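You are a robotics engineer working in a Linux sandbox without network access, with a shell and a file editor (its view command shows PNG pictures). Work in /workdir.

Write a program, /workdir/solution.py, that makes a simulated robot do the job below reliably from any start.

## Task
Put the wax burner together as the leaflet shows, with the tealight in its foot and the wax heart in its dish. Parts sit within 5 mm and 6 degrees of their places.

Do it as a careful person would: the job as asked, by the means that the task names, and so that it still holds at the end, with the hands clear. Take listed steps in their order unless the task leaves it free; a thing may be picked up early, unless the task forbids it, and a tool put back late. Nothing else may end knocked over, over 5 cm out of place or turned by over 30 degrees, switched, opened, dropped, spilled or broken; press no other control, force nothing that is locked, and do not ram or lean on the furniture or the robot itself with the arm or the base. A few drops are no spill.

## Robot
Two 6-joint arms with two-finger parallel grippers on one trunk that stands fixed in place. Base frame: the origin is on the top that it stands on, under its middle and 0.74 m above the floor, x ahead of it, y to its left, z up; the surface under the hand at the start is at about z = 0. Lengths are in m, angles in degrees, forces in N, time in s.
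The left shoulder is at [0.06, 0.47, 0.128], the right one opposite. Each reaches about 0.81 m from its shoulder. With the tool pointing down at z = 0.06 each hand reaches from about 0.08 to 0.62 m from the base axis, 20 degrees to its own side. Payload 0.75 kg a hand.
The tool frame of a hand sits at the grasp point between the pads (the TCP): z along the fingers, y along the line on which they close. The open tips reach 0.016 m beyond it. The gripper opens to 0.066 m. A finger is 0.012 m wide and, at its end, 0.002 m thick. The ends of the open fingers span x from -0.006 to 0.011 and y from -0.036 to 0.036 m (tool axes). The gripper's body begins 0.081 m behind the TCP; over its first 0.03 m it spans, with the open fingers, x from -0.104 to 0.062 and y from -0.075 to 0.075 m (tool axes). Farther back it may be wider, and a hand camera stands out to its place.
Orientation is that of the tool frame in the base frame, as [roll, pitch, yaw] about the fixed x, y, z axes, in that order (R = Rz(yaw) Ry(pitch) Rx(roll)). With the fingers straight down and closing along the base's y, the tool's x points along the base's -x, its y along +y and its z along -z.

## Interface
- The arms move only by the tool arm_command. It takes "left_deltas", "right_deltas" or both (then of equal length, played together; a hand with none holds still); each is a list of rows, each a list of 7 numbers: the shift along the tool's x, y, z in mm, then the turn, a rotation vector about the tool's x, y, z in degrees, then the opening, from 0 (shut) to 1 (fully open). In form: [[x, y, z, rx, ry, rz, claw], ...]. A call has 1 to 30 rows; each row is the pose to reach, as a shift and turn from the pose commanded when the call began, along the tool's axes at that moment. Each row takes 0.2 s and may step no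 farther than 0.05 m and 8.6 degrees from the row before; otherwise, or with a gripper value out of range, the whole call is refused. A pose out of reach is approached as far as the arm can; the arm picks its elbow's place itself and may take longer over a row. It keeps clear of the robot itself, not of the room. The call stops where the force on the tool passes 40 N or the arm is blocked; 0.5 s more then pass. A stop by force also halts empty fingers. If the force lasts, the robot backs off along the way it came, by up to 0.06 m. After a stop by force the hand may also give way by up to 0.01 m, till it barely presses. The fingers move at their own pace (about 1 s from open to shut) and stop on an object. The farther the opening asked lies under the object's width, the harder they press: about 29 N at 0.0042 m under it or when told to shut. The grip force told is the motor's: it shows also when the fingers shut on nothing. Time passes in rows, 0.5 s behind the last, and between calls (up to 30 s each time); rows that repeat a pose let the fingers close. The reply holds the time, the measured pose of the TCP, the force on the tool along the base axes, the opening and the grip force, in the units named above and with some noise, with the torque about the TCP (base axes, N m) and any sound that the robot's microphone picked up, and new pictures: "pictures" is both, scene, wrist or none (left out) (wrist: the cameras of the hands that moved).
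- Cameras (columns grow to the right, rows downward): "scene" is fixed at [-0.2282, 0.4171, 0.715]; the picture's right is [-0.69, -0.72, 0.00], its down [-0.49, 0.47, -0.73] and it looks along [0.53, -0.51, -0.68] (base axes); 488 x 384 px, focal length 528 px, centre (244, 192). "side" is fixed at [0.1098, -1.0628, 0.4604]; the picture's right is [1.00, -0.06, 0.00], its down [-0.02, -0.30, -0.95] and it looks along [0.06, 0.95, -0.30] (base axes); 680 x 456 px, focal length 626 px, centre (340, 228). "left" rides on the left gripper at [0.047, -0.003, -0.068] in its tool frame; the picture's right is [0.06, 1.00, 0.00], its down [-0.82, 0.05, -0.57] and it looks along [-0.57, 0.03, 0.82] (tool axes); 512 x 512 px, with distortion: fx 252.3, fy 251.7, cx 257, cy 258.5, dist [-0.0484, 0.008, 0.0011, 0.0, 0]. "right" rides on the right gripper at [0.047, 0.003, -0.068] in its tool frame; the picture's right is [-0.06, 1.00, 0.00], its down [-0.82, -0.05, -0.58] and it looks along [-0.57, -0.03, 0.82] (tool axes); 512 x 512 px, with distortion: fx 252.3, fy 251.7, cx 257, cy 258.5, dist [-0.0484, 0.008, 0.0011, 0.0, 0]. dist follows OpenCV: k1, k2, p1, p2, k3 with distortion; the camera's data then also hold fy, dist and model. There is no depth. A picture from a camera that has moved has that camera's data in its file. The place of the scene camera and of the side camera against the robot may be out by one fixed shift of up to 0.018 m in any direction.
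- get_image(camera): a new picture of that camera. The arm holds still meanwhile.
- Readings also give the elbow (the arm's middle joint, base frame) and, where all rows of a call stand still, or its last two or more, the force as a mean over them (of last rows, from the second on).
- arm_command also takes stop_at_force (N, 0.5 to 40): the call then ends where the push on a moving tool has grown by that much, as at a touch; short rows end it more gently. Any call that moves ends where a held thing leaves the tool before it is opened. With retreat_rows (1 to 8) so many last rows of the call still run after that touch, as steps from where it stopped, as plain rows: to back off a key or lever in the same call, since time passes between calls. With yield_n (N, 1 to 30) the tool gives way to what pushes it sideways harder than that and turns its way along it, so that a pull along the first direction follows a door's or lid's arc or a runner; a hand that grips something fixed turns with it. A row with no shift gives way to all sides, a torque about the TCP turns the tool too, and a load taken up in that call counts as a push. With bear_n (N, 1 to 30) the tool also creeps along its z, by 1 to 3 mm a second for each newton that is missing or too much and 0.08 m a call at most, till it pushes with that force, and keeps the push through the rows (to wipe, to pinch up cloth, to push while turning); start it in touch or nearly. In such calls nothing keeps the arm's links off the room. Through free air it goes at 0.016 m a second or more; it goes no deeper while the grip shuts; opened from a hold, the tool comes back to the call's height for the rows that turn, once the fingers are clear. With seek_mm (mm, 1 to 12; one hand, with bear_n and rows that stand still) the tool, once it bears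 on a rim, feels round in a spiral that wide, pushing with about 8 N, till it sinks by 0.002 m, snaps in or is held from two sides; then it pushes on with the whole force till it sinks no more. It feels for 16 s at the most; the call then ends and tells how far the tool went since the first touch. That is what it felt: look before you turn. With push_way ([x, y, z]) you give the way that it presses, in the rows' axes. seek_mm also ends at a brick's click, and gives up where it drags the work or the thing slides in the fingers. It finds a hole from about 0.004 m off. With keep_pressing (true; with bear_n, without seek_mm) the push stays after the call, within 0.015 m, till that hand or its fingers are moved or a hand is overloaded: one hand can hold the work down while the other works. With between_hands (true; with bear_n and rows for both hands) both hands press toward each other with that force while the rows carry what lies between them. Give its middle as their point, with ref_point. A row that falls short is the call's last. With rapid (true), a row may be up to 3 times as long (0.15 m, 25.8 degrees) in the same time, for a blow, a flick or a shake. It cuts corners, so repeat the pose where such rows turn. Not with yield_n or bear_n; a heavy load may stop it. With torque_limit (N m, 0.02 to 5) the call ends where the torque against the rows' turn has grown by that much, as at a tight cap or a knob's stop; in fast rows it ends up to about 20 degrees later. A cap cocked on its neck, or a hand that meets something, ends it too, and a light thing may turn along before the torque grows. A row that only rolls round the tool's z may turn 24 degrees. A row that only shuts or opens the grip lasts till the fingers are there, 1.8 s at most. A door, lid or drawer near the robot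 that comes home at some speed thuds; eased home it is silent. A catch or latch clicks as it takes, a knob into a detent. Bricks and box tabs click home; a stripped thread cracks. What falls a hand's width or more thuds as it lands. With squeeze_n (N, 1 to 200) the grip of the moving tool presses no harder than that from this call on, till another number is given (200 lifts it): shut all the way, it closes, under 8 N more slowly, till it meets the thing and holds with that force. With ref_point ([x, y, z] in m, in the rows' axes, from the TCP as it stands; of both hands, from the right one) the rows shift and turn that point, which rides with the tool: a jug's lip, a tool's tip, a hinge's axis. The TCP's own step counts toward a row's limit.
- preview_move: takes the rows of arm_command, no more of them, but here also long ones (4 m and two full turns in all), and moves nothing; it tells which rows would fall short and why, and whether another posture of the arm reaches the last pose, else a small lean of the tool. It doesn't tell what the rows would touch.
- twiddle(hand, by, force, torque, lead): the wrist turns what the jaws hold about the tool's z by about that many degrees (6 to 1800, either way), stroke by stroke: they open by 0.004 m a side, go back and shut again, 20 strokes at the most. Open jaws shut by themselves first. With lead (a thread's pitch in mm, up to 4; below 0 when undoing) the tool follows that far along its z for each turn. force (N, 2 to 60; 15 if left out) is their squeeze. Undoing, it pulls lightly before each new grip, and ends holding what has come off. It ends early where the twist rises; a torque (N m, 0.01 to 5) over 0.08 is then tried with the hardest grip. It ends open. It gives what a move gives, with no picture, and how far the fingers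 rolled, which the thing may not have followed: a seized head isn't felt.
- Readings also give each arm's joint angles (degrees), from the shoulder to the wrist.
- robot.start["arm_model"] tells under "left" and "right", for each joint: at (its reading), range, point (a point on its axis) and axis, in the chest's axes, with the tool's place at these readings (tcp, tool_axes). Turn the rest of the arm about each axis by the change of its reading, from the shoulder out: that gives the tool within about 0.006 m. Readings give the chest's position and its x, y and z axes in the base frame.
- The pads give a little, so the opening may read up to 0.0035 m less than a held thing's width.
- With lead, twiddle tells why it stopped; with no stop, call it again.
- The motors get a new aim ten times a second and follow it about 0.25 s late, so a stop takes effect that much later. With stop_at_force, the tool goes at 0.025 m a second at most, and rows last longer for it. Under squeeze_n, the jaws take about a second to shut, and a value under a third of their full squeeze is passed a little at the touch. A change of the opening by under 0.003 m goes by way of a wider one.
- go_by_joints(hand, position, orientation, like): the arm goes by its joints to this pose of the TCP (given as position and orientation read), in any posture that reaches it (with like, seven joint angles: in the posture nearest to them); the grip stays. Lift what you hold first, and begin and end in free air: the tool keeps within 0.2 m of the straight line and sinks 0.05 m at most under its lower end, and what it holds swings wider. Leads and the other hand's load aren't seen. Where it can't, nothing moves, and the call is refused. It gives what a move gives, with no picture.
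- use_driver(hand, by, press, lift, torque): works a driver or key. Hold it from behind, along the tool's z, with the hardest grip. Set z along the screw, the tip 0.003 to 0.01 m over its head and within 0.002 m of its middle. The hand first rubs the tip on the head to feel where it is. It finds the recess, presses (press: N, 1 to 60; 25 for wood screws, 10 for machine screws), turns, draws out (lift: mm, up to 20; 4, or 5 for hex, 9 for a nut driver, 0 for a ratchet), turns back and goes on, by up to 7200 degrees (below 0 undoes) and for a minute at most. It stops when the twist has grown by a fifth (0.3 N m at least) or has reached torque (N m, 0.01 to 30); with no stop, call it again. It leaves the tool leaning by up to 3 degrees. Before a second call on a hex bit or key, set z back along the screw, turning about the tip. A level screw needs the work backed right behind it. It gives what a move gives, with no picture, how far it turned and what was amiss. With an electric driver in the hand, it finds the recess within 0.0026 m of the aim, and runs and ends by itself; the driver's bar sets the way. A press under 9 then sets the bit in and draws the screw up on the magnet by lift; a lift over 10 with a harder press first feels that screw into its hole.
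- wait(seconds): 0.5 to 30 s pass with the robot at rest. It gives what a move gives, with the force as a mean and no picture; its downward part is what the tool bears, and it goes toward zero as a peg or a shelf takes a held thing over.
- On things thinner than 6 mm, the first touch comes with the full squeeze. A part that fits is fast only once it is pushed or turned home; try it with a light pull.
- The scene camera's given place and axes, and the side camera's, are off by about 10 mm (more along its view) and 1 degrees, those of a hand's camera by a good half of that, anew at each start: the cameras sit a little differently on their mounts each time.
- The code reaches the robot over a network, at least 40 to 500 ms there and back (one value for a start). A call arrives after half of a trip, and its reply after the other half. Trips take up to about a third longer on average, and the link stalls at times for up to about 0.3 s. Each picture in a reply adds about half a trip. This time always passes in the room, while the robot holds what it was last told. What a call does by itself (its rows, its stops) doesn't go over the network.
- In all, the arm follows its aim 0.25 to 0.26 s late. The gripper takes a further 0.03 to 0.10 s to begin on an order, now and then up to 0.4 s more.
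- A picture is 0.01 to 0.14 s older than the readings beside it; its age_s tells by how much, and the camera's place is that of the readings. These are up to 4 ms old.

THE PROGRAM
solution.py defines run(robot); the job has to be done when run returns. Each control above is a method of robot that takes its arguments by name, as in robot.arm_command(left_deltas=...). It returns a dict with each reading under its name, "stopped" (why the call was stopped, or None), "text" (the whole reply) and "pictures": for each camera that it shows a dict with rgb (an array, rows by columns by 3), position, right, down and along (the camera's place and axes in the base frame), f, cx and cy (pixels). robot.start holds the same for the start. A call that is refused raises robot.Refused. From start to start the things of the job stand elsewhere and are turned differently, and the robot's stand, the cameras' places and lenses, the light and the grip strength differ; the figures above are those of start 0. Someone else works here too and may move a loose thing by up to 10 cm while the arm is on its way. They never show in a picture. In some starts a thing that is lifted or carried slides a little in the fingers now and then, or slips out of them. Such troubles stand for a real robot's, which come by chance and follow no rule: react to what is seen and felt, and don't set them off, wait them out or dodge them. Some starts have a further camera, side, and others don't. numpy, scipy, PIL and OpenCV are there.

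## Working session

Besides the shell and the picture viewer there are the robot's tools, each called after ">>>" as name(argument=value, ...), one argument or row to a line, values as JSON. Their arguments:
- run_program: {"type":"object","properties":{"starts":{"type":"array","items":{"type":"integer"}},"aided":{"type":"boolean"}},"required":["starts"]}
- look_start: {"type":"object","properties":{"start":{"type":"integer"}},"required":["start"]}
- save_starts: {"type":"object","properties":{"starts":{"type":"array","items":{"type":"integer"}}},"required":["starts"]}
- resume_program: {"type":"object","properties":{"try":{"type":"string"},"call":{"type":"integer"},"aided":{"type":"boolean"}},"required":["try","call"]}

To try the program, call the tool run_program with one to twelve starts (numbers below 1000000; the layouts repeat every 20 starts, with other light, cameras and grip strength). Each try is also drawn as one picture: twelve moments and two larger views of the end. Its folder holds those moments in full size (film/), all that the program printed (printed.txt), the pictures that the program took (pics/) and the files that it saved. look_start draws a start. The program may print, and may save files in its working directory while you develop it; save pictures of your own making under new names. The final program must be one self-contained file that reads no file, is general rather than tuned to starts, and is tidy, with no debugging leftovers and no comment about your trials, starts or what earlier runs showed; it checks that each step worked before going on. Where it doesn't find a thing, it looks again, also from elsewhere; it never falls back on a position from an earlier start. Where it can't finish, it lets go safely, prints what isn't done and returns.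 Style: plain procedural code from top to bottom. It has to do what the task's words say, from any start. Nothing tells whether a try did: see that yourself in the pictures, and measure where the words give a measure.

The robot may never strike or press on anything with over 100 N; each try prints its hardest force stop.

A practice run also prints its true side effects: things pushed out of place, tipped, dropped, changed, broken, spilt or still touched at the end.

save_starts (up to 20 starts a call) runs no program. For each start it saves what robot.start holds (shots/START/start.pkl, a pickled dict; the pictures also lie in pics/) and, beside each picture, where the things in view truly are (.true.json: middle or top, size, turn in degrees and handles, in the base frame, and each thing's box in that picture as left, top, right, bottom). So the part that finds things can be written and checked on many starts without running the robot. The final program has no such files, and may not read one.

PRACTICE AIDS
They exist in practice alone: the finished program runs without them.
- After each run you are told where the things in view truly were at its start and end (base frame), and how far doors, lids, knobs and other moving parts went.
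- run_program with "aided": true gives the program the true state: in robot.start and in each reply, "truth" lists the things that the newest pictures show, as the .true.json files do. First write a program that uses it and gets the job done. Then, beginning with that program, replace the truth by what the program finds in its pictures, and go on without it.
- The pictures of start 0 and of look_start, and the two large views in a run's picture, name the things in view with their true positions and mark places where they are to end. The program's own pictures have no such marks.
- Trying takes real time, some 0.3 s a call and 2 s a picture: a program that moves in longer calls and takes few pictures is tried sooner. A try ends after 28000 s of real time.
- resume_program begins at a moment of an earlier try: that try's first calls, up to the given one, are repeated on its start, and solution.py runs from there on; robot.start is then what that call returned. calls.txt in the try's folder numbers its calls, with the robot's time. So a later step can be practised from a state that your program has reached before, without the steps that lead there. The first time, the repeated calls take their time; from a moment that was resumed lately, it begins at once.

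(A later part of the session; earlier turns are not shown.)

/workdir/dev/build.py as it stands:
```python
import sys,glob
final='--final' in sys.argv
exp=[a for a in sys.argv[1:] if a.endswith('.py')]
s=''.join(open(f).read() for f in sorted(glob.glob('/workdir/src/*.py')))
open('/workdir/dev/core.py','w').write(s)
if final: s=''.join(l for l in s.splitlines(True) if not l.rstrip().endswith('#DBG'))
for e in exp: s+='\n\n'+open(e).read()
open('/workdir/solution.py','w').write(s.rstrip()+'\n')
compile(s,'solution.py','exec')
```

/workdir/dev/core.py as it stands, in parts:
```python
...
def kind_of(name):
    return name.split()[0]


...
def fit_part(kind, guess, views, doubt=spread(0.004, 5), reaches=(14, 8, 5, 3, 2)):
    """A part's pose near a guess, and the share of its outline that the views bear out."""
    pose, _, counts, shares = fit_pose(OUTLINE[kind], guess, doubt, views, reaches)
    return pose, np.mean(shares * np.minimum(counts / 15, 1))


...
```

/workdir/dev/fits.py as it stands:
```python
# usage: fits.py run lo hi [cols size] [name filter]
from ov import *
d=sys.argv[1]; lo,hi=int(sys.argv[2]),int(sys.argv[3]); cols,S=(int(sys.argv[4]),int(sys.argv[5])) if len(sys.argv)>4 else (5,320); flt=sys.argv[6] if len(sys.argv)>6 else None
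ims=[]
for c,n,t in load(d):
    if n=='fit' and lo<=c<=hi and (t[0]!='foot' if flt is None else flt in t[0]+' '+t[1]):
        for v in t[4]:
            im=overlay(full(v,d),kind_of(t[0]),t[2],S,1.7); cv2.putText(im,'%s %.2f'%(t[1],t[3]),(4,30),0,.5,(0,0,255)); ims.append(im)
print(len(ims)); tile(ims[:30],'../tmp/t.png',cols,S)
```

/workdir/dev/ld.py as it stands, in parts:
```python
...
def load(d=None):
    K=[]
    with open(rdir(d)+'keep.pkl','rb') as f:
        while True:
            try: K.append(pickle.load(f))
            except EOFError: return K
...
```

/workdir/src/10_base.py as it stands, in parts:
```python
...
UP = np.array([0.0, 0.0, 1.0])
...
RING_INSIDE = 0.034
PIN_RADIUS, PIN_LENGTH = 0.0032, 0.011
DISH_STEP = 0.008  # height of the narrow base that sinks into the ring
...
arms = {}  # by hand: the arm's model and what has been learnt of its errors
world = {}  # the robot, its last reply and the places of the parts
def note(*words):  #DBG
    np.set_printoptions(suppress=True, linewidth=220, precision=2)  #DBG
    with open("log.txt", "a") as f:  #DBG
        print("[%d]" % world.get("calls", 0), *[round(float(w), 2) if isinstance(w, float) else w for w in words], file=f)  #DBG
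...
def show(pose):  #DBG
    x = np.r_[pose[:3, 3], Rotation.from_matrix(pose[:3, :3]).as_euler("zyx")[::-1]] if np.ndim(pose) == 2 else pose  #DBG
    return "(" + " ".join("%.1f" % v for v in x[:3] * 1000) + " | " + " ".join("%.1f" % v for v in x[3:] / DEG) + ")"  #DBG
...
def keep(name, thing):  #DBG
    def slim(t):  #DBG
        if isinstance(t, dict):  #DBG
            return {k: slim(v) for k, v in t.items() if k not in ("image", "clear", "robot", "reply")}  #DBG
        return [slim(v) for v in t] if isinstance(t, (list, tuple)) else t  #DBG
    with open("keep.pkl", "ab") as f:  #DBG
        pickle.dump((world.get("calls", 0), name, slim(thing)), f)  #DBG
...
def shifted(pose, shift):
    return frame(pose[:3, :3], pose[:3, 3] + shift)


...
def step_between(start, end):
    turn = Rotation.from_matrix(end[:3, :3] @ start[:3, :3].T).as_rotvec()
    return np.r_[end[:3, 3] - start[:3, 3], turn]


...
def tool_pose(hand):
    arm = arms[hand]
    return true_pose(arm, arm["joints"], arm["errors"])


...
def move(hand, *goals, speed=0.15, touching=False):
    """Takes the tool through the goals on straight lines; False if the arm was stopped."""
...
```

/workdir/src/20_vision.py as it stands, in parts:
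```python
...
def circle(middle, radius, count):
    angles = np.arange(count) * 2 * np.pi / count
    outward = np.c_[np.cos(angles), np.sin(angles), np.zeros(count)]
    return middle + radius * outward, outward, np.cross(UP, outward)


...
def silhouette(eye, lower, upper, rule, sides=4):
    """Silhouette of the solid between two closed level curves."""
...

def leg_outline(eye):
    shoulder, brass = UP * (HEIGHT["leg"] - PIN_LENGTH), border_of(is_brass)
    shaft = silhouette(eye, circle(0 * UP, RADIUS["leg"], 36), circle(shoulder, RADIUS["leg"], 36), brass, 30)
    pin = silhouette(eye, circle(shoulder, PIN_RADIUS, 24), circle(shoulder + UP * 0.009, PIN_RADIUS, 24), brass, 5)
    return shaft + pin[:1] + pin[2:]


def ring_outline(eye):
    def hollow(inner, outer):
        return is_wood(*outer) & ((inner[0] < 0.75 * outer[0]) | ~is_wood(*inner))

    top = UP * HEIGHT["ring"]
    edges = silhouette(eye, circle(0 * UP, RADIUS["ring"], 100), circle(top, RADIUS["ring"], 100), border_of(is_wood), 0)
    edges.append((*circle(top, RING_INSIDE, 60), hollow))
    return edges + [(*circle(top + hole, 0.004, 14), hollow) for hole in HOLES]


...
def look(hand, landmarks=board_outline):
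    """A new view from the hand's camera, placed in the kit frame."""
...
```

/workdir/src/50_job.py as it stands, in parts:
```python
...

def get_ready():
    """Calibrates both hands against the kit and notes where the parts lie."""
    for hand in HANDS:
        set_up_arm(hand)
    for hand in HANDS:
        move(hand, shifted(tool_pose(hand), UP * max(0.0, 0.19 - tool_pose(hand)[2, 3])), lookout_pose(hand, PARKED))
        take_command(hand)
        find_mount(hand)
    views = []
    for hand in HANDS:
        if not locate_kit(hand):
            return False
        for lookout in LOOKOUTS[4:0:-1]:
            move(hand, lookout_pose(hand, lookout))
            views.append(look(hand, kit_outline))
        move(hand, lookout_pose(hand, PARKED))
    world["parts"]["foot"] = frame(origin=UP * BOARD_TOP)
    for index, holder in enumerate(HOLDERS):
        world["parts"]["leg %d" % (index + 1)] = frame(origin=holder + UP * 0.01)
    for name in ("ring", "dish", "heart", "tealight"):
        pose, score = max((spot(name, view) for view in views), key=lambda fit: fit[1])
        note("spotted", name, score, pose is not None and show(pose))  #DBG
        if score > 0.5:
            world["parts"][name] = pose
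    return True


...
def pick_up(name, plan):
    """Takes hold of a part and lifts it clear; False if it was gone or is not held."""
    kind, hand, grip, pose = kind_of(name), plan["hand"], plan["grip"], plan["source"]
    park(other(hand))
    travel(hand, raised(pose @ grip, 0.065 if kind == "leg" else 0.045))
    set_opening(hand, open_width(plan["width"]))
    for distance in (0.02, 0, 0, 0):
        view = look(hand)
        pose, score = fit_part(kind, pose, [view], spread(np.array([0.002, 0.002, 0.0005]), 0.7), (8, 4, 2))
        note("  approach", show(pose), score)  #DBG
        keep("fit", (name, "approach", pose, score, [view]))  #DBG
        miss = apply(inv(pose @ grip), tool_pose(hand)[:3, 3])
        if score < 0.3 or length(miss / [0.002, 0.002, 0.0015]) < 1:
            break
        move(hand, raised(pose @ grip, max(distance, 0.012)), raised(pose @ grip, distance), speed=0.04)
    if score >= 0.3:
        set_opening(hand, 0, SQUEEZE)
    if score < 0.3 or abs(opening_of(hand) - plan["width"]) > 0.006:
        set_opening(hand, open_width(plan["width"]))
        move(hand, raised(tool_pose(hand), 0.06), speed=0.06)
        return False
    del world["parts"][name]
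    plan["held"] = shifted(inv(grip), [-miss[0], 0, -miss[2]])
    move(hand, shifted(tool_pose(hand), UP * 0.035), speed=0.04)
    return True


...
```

View /workdir/tmp/t.png

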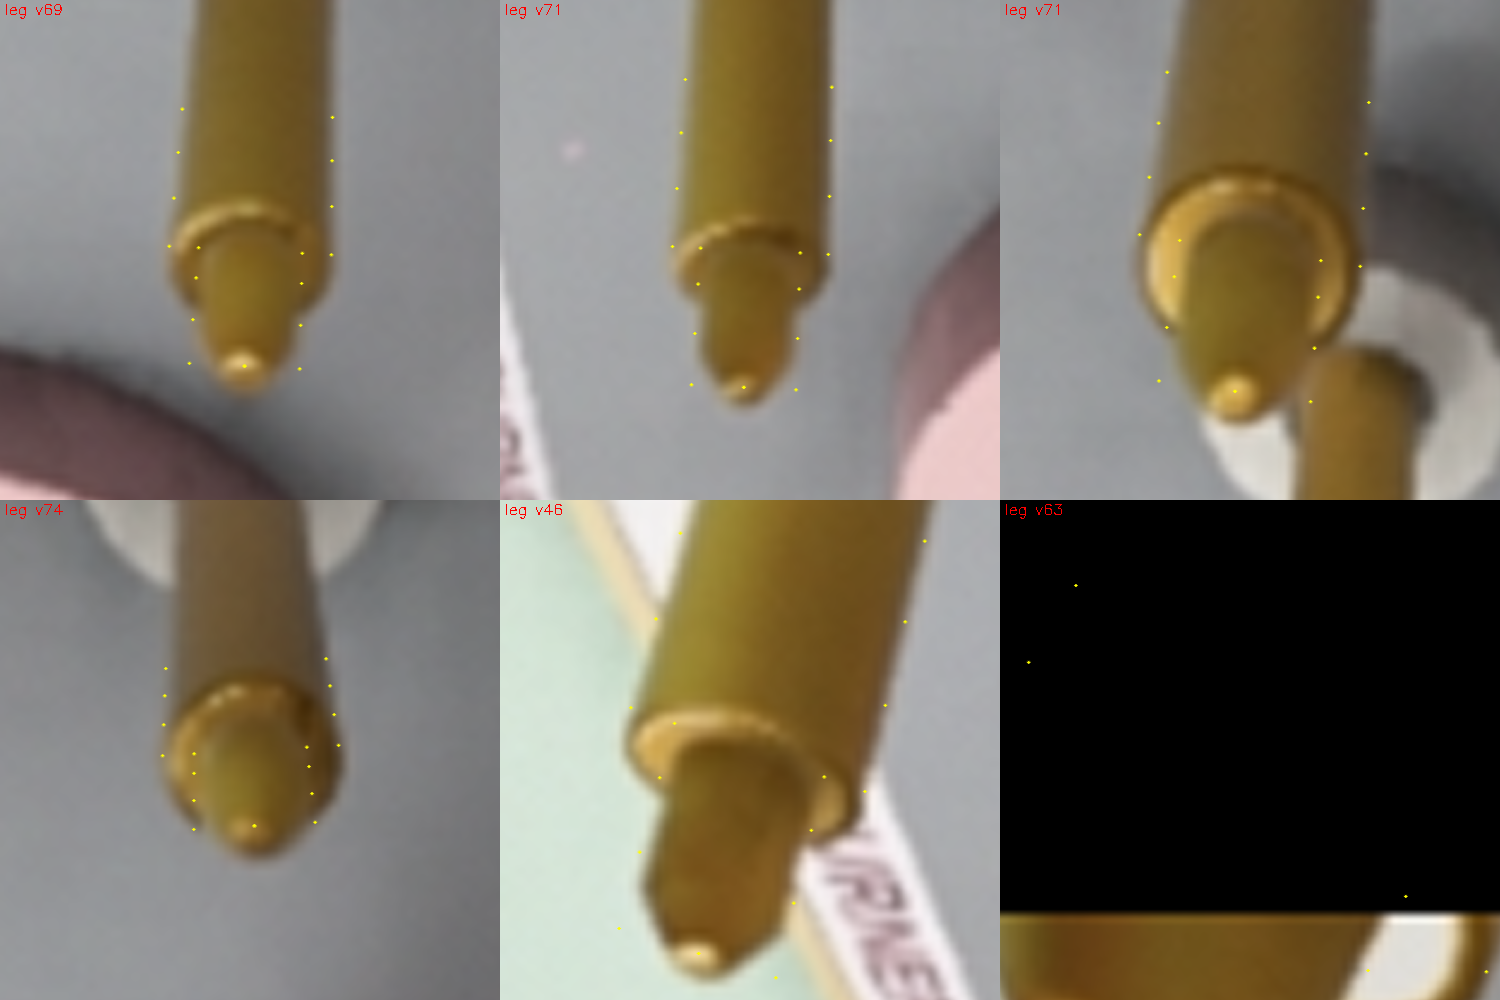

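```bash
cd /workdir && python3 - <<'E'
s=open('src/10_base.py').read()
s=s.replace("PIN_RADIUS, PIN_LENGTH = 0.0032, 0.011","PIN_RADIUS, PIN_LENGTH = 0.003, 0.01")
open('src/10_base.py','w').write(s)
s=open('src/20_vision.py').read()
a=s.index('def leg_outline'); b=s.index('def ring_outline')
s=s[:a]+'''def leg_outline(eye):
    def brass(inner, outer):
        return (inner[1] > 0) & (inner[2] < -0.16) & (inner[2] < outer[2] - 0.14) & (outer[2] > -0.4)

    bottom, shoulder, root, neck, tip = (circle(UP * z, radius, count) for z, radius, count in (
        (0.0003, 0.0049, 28), (0.086, 0.0049, 28), (0.089, PIN_RADIUS, 16), (0.093, PIN_RADIUS, 16), (0.096, 0.0013, 16)))
    return (silhouette(eye, bottom, shoulder, brass, 36) + silhouette(eye, root, neck, brass, 3)[2:]
            + silhouette(eye, neck, tip, brass)[:1] + silhouette(eye, neck, tip, brass, 3)[2:])


'''+s[b:]
open('src/20_vision.py','w').write(s)
s=open('src/50_job.py').read()
s=s.replace('''    move(hand, shifted(tool_pose(hand), UP * 0.035), speed=0.04)
    return True
''','''    peek(name, plan)  #DBG
    move(hand, shifted(tool_pose(hand), UP * 0.035), speed=0.04)
    peek(name, plan)  #DBG
    return True
def peek(name, plan):  #DBG
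    view = look(plan["hand"]); guess = tool_pose(plan["hand"]) @ plan["held"]  #DBG
    pose, score = fit_part(kind_of(name), guess, [view])  #DBG
    note("  peek", show(pose), "slid", show(step_between(guess, pose)), score); keep("fit", (name, "peek", pose, score, [view]))  #DBG
''')
s=s.replace('''    get_ready()
    for name, hole in (("tealight", 0), ("leg 1", 2), ("leg 2", 0), ("leg 3", 1), ("ring", 0), ("dish", 0), ("heart", 0)):
''','''    if not resumed(): get_ready()
    for name, hole in (("tealight", 0), ("leg 1", 2), ("leg 2", 0), ("leg 3", 1), ("ring", 0), ("dish", 0), ("heart", 0)):
        if name in world.setdefault("done", []): continue
        checkpoint(name); world["done"].append(name)
''')
s+='''def checkpoint(name):  #DBG
    note("CHECKPOINT", name, world["reply"]["clock"]); keep("checkpoint", (name, arms, world))  #DBG
def resumed():  #DBG
    if "STATE" in globals():  #DBG
        a, w = pickle.loads(bytes.fromhex(STATE)); arms.update(a); world.update(w); return True  #DBG
'''
open('src/50_job.py','w').write(s)
s=open('dev/build.py').read()
s=s.replace("for e in exp:","""if '--from' in sys.argv:  # --from run call
    sys.path.insert(0,'/workdir/dev'); from ld import *
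    d,call=sys.argv[sys.argv.index('--from')+1:][:2]
    t=[t for c,n,t in load(d) if n=='checkpoint' and c==int(call)][0]
    s+='\\nSTATE=%r\\n'%pickle.dumps((t[1],t[2])).hex()
for e in exp:""")
open('dev/build.py','w').write(s)
E
python3 dev/build.py
```

```text
(no output)
```

>>> run_program(
  starts=[0,12],
  aided=true,
)

```text
start 0: the program ran to its end; ended at 626 s after 308 calls; force stops 0; side effects: none; picture: runs/012_start0/film.png
truly, at the start (base frame, m): white tealight middle [0.28, -0.239, 0.017], turned 4.0 degrees; brass leg middle [0.203, 0.17, 0.058], turned -90.0 degrees; brass leg middle [0.203, 0.225, 0.058], turned -90.0 degrees; brass leg middle [0.203, 0.28, 0.058], turned -90.0 degrees; wooden ring middle [0.323, 0.225, 0.027], turned -60.0 degrees; green wax dish middle [0.289, -0.161, 0.024], turned 91.0 degrees; large pink wax heart middle [0.163, -0.039, 0.017], turned -38.0 degrees; burner foot middle [0.273, 0.04, 0.02], turned -90.0 degrees; wax burner board middle [0.273, 0.04, 0.013], turned -90.0 degrees; wax burner leaflet middle [0.531, 0.049, 0.133], turned -91.0 degrees
truly, at the end (base frame, m): white tealight middle [0.272, 0.039, 0.032], turned -1.0 degrees; brass leg middle [0.25, 0.0, 0.065], turned -90.0 degrees; brass leg middle [0.319, 0.04, 0.065], turned -77.0 degrees; brass leg middle [0.25, 0.08, 0.065], turned -100.0 degrees; wooden ring middle [0.273, 0.04, 0.107], turned -90.0 degrees; green wax dish middle [0.273, 0.041, 0.116], turned 105.0 degrees; large pink wax heart middle [0.271, 0.036, 0.115], turned -92.0 degrees; burner foot middle [0.273, 0.04, 0.02], turned -90.0 degrees; wax burner leaflet middle [0.531, 0.049, 0.133], turned -91.0 degrees; wax burner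 board middle [0.273, 0.04, 0.013], turned -90.0 degrees

start 12: the program ran to its end; ended at 108 s after 33 calls; force stops 0; side effects: none; picture: runs/012_start12/film.png
truly, at the start (base frame, m): white tealight middle [0.397, -0.073, 0.017], turned -89.0 degrees; brass leg middle [0.203, 0.12, 0.058], turned -90.0 degrees; brass leg middle [0.203, 0.175, 0.058], turned -90.0 degrees; brass leg middle [0.203, 0.23, 0.058], turned -90.0 degrees; wooden ring middle [0.323, 0.175, 0.027], turned -60.0 degrees; green wax dish middle [0.353, -0.187, 0.024], turned 28.0 degrees; large pink wax heart middle [0.197, -0.146, 0.017], turned 135.0 degrees; burner foot middle [0.273, -0.01, 0.02], turned -90.0 degrees; wax burner board middle [0.273, -0.01, 0.013], turned -90.0 degrees; wax burner leaflet middle [0.533, -0.01, 0.133], turned -90.0 degrees
truly, at the end (base frame, m): white tealight middle [0.397, -0.073, 0.017], turned -89.0 degrees; brass leg middle [0.203, 0.12, 0.058], turned -90.0 degrees; brass leg middle [0.203, 0.175, 0.058], turned -90.0 degrees; brass leg middle [0.203, 0.23, 0.058], turned -90.0 degrees; wooden ring middle [0.323, 0.175, 0.027], turned -60.0 degrees; green wax dish middle [0.353, -0.187, 0.024], turned 28.0 degrees; large pink wax heart middle [0.197, -0.146, 0.017], turned 135.0 degrees; burner foot middle [0.273, -0.01, 0.02], turned -90.0 degrees; wax burner board middle [0.273, -0.01, 0.013], turned -90.0 degrees; wax burner leaflet middle [0.533, -0.01, 0.133], turned -90.0 degrees
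```

```bash
cd /workdir && wc -l src/*.py && ls runs | tail -30
```

```text
  321 src/10_base.py
  392 src/20_vision.py
   61 src/30_find.py
  187 src/40_plan.py
  163 src/50_job.py
 1124 total
002_start0
003_start0
003_start1
004_start0
004_start1
004_start18
004_start2
005_start2
006_start0
007_start0
008_start1
008_start11
008_start13
008_start18
008_start3
008_start7
009_start11
010_start11
010_start4
011_start0
012_start0
012_start12
```

```bash
cd /workdir && cat src/10_base.py
```

```text
"""Puts the wax burner together: tealight, three legs, ring, dish, heart.

All places are given in the kit frame: its origin is on the table under the middle of
the burner's foot, x points across the board toward the leaflet, z up. Every picture of
a hand camera is matched against the kit's edges, which corrects that arm's readings.
Lengths are in metres and angles in radians; poses are 4 x 4 matrices.
"""
import cv2
import numpy as np
from scipy.spatial.transform import Rotation
import pickle  #DBG

DEG = np.pi / 180
HANDS = ("left", "right")
UP = np.array([0.0, 0.0, 1.0])

# The board and what stands around it.
BOARD_HALF, BOARD_TOP = np.array([0.1297, 0.2997]), 0.009
MAT_HALF, MAT_TOP = np.array([0.126, 0.2963]), 0.0094
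HOLDERS = [np.array([-0.07, y, 0]) for y in (0.13, 0.185, 0.24)]
HOLDER_RADIUS, HOLDER_TOP = 0.0128, 0.026
RESTS = [np.array([x, y, 0]) for x in np.linspace(0.012, 0.088, 13) for y in (0.141, 0.229)]  # bars under the ring
REST_RADIUS, REST_TOP = 0.008, 0.023
LEAFLET_EDGE, LEAFLET_LEAN = 0.15, 35 * DEG
POST = [(0, 0.062, 0.05), (0, 0.11, 0.036), (-0.01, 0.2, 0.03), (-0.045, 0.4, 0.035)]  # between the arms: x, top, radius
WALL = 0.615  # how far to the side an elbow may go

# The parts. Each has its origin in the middle of its underside.
RADIUS = {"foot": 0.062, "tealight": 0.019, "leg": 0.005, "ring": 0.056, "dish": 0.042, "heart": 0.02}
HEIGHT = {"foot": 0.022, "tealight": 0.016, "leg": 0.096, "ring": 0.008, "dish": 0.029, "heart": 0.016}
HOLES = [0.046 * np.array([np.cos(a), np.sin(a), 0]) for a in np.radians([0, 120, 240])]  # in foot and ring
RECESS_RADIUS, RECESS_DEPTH = 0.0208, 0.007
HOLE_DEPTH = 0.014
RING_INSIDE = 0.034
PIN_RADIUS, PIN_LENGTH = 0.003, 0.01
DISH_STEP = 0.008  # height of the narrow base that sinks into the ring
DISH_FLOOR, DISH_FLARE = 0.004, 6 * DEG
HALF_HEART = np.array([[-15.3, 0], [-11.3, -5], [-7, -10], [-2.7, -14], [1.3, -16.5], [6, -17.7], [10.3, -17.1],
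                       [13.7, -14.7], [15.1, -10.8], [14.5, -7], [12.4, -3.5], [9.5, 0]]) / 1000

# The hands.
FULL_OPENING = 0.066
SQUEEZE = 20  # N
PAD = np.array([0.003, 0.0, 0.011])  # where the fingers hold a part, in the tool frame
# A finger from its end up: z, least and greatest x, thickness, and the room that it is given.
FINGER_SECTIONS = np.array([[16, -3, 9, 2, 0], [8, -6, 11, 5, 1], [0, -8, 12, 9, 2], [-10, -11, 14, 13, 3],
                            [-25, -16, 17, 20, 5], [-45, -20, 20, 29, 8], [-65, -20, 20, 36, 10]]) / 1000
JOINT_LAG = np.radians([0.13, 0.52, 0.41, 0.15, 0.2, 0.16])  # how far friction holds a joint back
JOINT_SAG = np.radians([0, 0.75, 0.51, 0, 0.04, 0])  # how far the arm's weight bends it
JOINT_STIFFNESS = np.array([43, 265, 227, 78, 37, 10.4])  # N m a radian

# Poses of the left hand in the robot's frame, mirrored for the right: x, y, z, heading and tilt in degrees.
PARKED = (0.31, 0.36, 0.24, -20, 0)
LOOKOUTS = [(0.28, 0.09, 0.25, -20, 0), (0.17, 0.12, 0.24, 0, 0), (0.29, 0.28, 0.22, -10, -12),
            (0.22, 0.12, 0.17, -60, 20), (0.32, 0.14, 0.17, -100, 5), (0.36, 0.12, 0.24, 0, -5),
            (0.2, 0.25, 0.19, -50, -20), (0.21, 0.04, 0.22, -50, 0)]

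arms = {}  # by hand: the arm's model and what has been learnt of its errors
world = {}  # the robot, its last reply and the places of the parts


def note(*words):  #DBG
    np.set_printoptions(suppress=True, linewidth=220, precision=2)  #DBG
    with open("log.txt", "a") as f:  #DBG
        print("[%d]" % world.get("calls", 0), *[round(float(w), 2) if isinstance(w, float) else w for w in words], file=f)  #DBG
#DBG
#DBG
def show(pose):  #DBG
    x = np.r_[pose[:3, 3], Rotation.from_matrix(pose[:3, :3]).as_euler("zyx")[::-1]] if np.ndim(pose) == 2 else pose  #DBG
    return "(" + " ".join("%.1f" % v for v in x[:3] * 1000) + " | " + " ".join("%.1f" % v for v in x[3:] / DEG) + ")"  #DBG
#DBG
#DBG
def keep(name, thing):  #DBG
    def slim(t):  #DBG
        if isinstance(t, dict):  #DBG
            return {k: slim(v) for k, v in t.items() if k not in ("image", "clear", "robot", "reply")}  #DBG
        return [slim(v) for v in t] if isinstance(t, (list, tuple)) else t  #DBG
    with open("keep.pkl", "ab") as f:  #DBG
        pickle.dump((world.get("calls", 0), name, slim(thing)), f)  #DBG
#DBG
#DBG
# ---------------------------------------------------------------- poses

def rot(vector):
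    return cv2.Rodrigues(np.asarray(vector, float))[0]


def frame(axes=np.eye(3), origin=(0, 0, 0)):
    pose = np.eye(4)
    pose[:3, :3], pose[:3, 3] = axes, origin
    return pose


def spin(angle):
    return frame(rot(UP * angle))


def inv(pose):
    return frame(pose[:3, :3].T, -pose[:3, :3].T @ pose[:3, 3])


def apply(pose, points):
    return np.asarray(points) @ pose[:3, :3].T + pose[:3, 3]


def shifted(pose, shift):
    return frame(pose[:3, :3], pose[:3, 3] + shift)


def nudged(pose, step):
    """The pose shifted by step[:3] and turned about its own origin by step[3:]."""
    return frame(rot(step[3:]) @ pose[:3, :3], pose[:3, 3] + step[:3])


def step_between(start, end):
    turn = Rotation.from_matrix(end[:3, :3] @ start[:3, :3].T).as_rotvec()
    return np.r_[end[:3, 3] - start[:3, 3], turn]


def length(vectors):
    return np.linalg.norm(vectors, axis=-1)


def unit(vectors):
    return vectors / (length(vectors)[..., None] + 1e-12)


def tilt_of(pose):
    return np.arccos(np.clip(pose[2, 2], -1, 1))


def spread(shift, turn):
    """Covariance of a pose from its standard deviations, in metres and degrees."""
    return np.diag(np.r_[np.ones(3) * shift, np.ones(3) * turn * DEG] ** 2)


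# ---------------------------------------------------------------- the arms' model

def read_pose(hand):
    reply = world["reply"]
    axes = Rotation.from_euler("xyz", reply[hand + "_orientation"], degrees=True).as_matrix()
    return frame(axes, reply[hand + "_position"])


def opening_of(hand):
    return world["reply"][hand + "_gripper_width"]


def forward(arm, joints):
    """Tool pose for waist, shoulder, elbow, forearm roll, wrist pitch and wrist roll."""
    upper = rot([0, 0, joints[0]]) @ rot([0, joints[1], 0])
    fore = upper @ rot([0, joints[2], 0])
    wrist = fore @ rot([joints[3], 0, 0]) @ rot([0, joints[4], 0]) @ rot([joints[5], 0, 0])
    origin = arm["shoulder"] + arm["links"] @ np.array([upper[:, 0], fore[:, 0], wrist[:, 0]])
    return frame(wrist @ rot([0, np.pi / 2, 0]), origin)


def inverse(arm, pose, near=None):
    """Joints for a tool pose: with the wrist bent downward, or as close as can be to near."""
    upper, fore, hand = arm["links"]
    wrist = pose[:3, 3] - hand * pose[:3, 2] - arm["shoulder"]
    cosine = (wrist @ wrist - upper ** 2 - fore ** 2) / (2 * upper * fore)
    elbow = np.arccos(np.clip(cosine, -1, 1))
    waist = np.arctan2(wrist[1], wrist[0])
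    shoulder = -np.arctan2(wrist[2], length(wrist[:2]))
    shoulder -= np.arctan2(fore * np.sin(elbow), upper + fore * np.cos(elbow))
    rest = rot([0, -shoulder - elbow, 0]) @ rot([0, 0, -waist]) @ pose[:3, :3] @ rot([0, -np.pi / 2, 0])
    joints = np.array([waist, shoulder, elbow, np.arctan2(rest[1, 0], -rest[2, 0]),
                       np.arccos(np.clip(rest[0, 0], -1, 1)), np.arctan2(rest[0, 1], rest[0, 2])])
    if near is None:
        return joints
    flipped = joints * [1, 1, 1, 1, -1, 1] + [0, 0, 0, np.pi, 0, np.pi]
    return near + min(((j - near + np.pi) % (2 * np.pi) - np.pi for j in (joints, flipped)), key=length)


def true_pose(arm, joints, errors):
    """Tool pose in the kit frame. The errors are those of the base, the joints and the tool."""
    base, tool = nudged(np.eye(4), errors[:6]), nudged(np.eye(4), errors[12:])
    return base @ arm["base"] @ forward(arm, joints + errors[6:12]) @ tool


def joints_for(hand, pose, near=None):
    arm = arms[hand]
    errors = arm["errors"]
    base, tool = nudged(np.eye(4), errors[:6]), nudged(np.eye(4), errors[12:])
    return inverse(arm, inv(base @ arm["base"]) @ pose @ inv(tool), near) - errors[6:12]


def tool_pose(hand):
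    arm = arms[hand]
    return true_pose(arm, arm["joints"], arm["errors"])


def shoulder_of(hand):
    return apply(arms[hand]["base"], arms[hand]["shoulder"])


def forget_errors(hand, base):
    deviations = np.r_[0.02, 0.02, 0.005, np.radians([0.4, 0.4, 4]),
                       np.radians([0.6, 0.8, 0.8, 2.5, 2.5, 2.5]), [0.001] * 3, [0.5 * DEG] * 3]
    arms[hand].update(base=base, errors=np.zeros(18), doubt=np.diag(deviations ** 2))


def set_up_arm(hand):
    start = world["reply"]
    model, picture = start["arm_model"][hand], start["pictures"][hand]
    chain = np.array([model["point"][1], model["point"][3], model["point"][5], model["tcp"]])
    axes = Rotation.from_matrix(np.array([picture[k] for k in ("right", "down", "along")]).T)
    arm = arms[hand] = {
        "shoulder": chain[0] + start["chest position"],
        "links": length(np.diff(chain, axis=0)),
        "lens": np.r_[picture["f"], picture["fy"], picture["cx"] - 0.5, picture["cy"] - 0.5, picture["dist"][:4]],
        "mount": inv(read_pose(hand)) @ frame(axes.as_matrix(), picture["position"]),
        "gains": np.ones(3, np.float32),
        "command": read_pose(hand),
        "opening": FULL_OPENING,
        "sag": np.zeros(6),
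        "located": False,
    }
    arm["joints"] = inverse(arm, read_pose(hand))
    forget_errors(hand, np.eye(4))


# ---------------------------------------------------------------- moving

def take_reply(reply):
    world["reply"] = reply
    for hand, arm in arms.items():
        arm["joints"] = inverse(arm, read_pose(hand), arm["joints"])
    world["calls"] = world.get("calls", 0) + 1  #DBG
    for line in reply["text"].split("\n"):  #DBG
        if not line.startswith(("left_", "right_", "chest", "clock", "left joints", "right joints")): note("TEXT", line)  #DBG


def send(hand, commands, **options):
    """Plays a list of commanded tool poses (robot frame) with the hand's present opening."""
    arm = arms[hand]
    while commands:
        batch, commands = commands[:30], commands[30:]
        steps = [step_between(np.eye(4), inv(arm["command"]) @ command) for command in batch]
        rows = [np.r_[step[:3] * 1000, step[3:] / DEG, arm["opening"] / FULL_OPENING].tolist() for step in steps]
        take_reply(world["robot"].arm_command(**{hand + "_deltas": rows}, **options))
        if world["reply"]["stopped"]:
            arm["command"] = read_pose(hand)
            return False
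        arm["command"] = batch[-1]
    return True


def way_through(hand, joints, goals, stride):
    """Joint angles along straight lines from these joints through the goals."""
    arm, way = arms[hand], []
    for goal in goals:
        first, last = joints, joints_for(hand, goal)
        origin = true_pose(arm, first, arm["errors"])[:3, 3]
        shift = goal[:3, 3] - origin
        count = int(max(length(shift) / stride, np.abs(last - first).sum() / (7.5 * DEG))) + 1
        for share in np.r_[0.2, 1:count + 1] / count:
            axes = true_pose(arm, first + share * (last - first), arm["errors"])[:3, :3]
            joints = joints_for(hand, frame(axes, origin + share * shift), joints)
            way.append(joints)
    return way


def command_for(arm, joints, sense):
    """The pose to command so that the joints, turning in this sense, get there in spite of sag and lag."""
    load = np.ones(6)
    load[1] = arm["links"][:2] @ np.cos(np.cumsum(joints[1:3])) / 0.35
    return forward(arm, joints - arm["sag"] + load * (JOINT_LAG * sense - JOINT_SAG))


def move(hand, *goals, speed=0.15, touching=False):
    """Takes the tool through the goals on straight lines; False if the arm was stopped."""
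    arm = arms[hand]
    joints, sense, commands, travel = arm["joints"], np.zeros(6), [], 0.0
    for ahead in way_through(hand, joints, goals, 0.2 * speed):
        sense = np.clip(sense + (ahead - joints) / (0.05 * DEG), -1, 1)
        joints, travel = ahead, travel + length(ahead - joints)
        commands.append(command_for(arm, joints, sense))
    arrived = send(hand, commands + commands[-1:] * 3 + [command_for(arm, joints, 0)])
    arm["doubt"][12:, 12:] += spread(0.0003, 0.06) * min(travel, 1.0)
    keep("move", (hand, arm["joints"] - joints, sense, travel, arm["sag"].copy(), touching, goals, joints))  #DBG
    note("  move", hand, show(goals[-1]), "miss", show(step_between(goals[-1], tool_pose(hand))), "F", world["reply"][hand + "_ft_force"], "w", opening_of(hand) * 1000)  #DBG
    if arrived and not touching:
        arm["sag"] += [0.05, 0.25, 0.2, 0.05, 0.1, 0.05] * np.clip(arm["joints"] - joints, -0.4 * DEG, 0.4 * DEG)
    return arrived


def press(hand, point, force):
    """Bears straight down on a point with about this force by bending the soft joints, and lets off again."""
    arm = arms[hand]
    joints, held = arm["joints"], apply(inv(tool_pose(hand)), point)
    heights = np.array([apply(true_pose(arm, joints + change, arm["errors"]), held)[2] for change in 1e-5 * np.eye(6)])
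    bend = (point[2] - heights) / 1e-5 * force / JOINT_STIFFNESS
    sense = np.clip(bend / JOINT_LAG, -1, 1)
    send(hand, [command_for(arm, joints + min(share, 1) * bend, sense) for share in np.linspace(0.1, 1.3, 9)])
    note("  press", force, "moved", (apply(tool_pose(hand), held) - point) * 1000, world["reply"][hand + "_ft_force"])  #DBG
    send(hand, [command_for(arm, arm["joints"] + share * bend, 0) for share in (0.6, 0.3, 0, 0)])


def take_command(hand):
    """Gives the commanded pose outright, as all later moves are told relative to it."""
    pose = arms[hand]["command"]
    angles = Rotation.from_matrix(pose[:3, :3]).as_euler("xyz", degrees=True)
    take_reply(world["robot"].go_by_joints(hand=hand, position=pose[:3, 3].tolist(), orientation=angles.tolist(),
                                           like=world["reply"][hand + "_joint angles"]))


def set_opening(hand, opening, squeeze=200):
    arm = arms[hand]
    if opening != arm["opening"]:
        arm["opening"] = opening
        send(hand, [arm["command"]] * 5, squeeze_n=squeeze)
        note("  grip", hand, opening * 1000.0, "->", opening_of(hand) * 1000, world["reply"][hand + "_gripper_force"])  #DBG


def pointing(heading, tilt, place):
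    """Tool pose at a place, facing along a heading and tilted that way from straight down."""
    return frame(rot(UP * heading) @ rot([0, np.pi - tilt, 0]), place)
```

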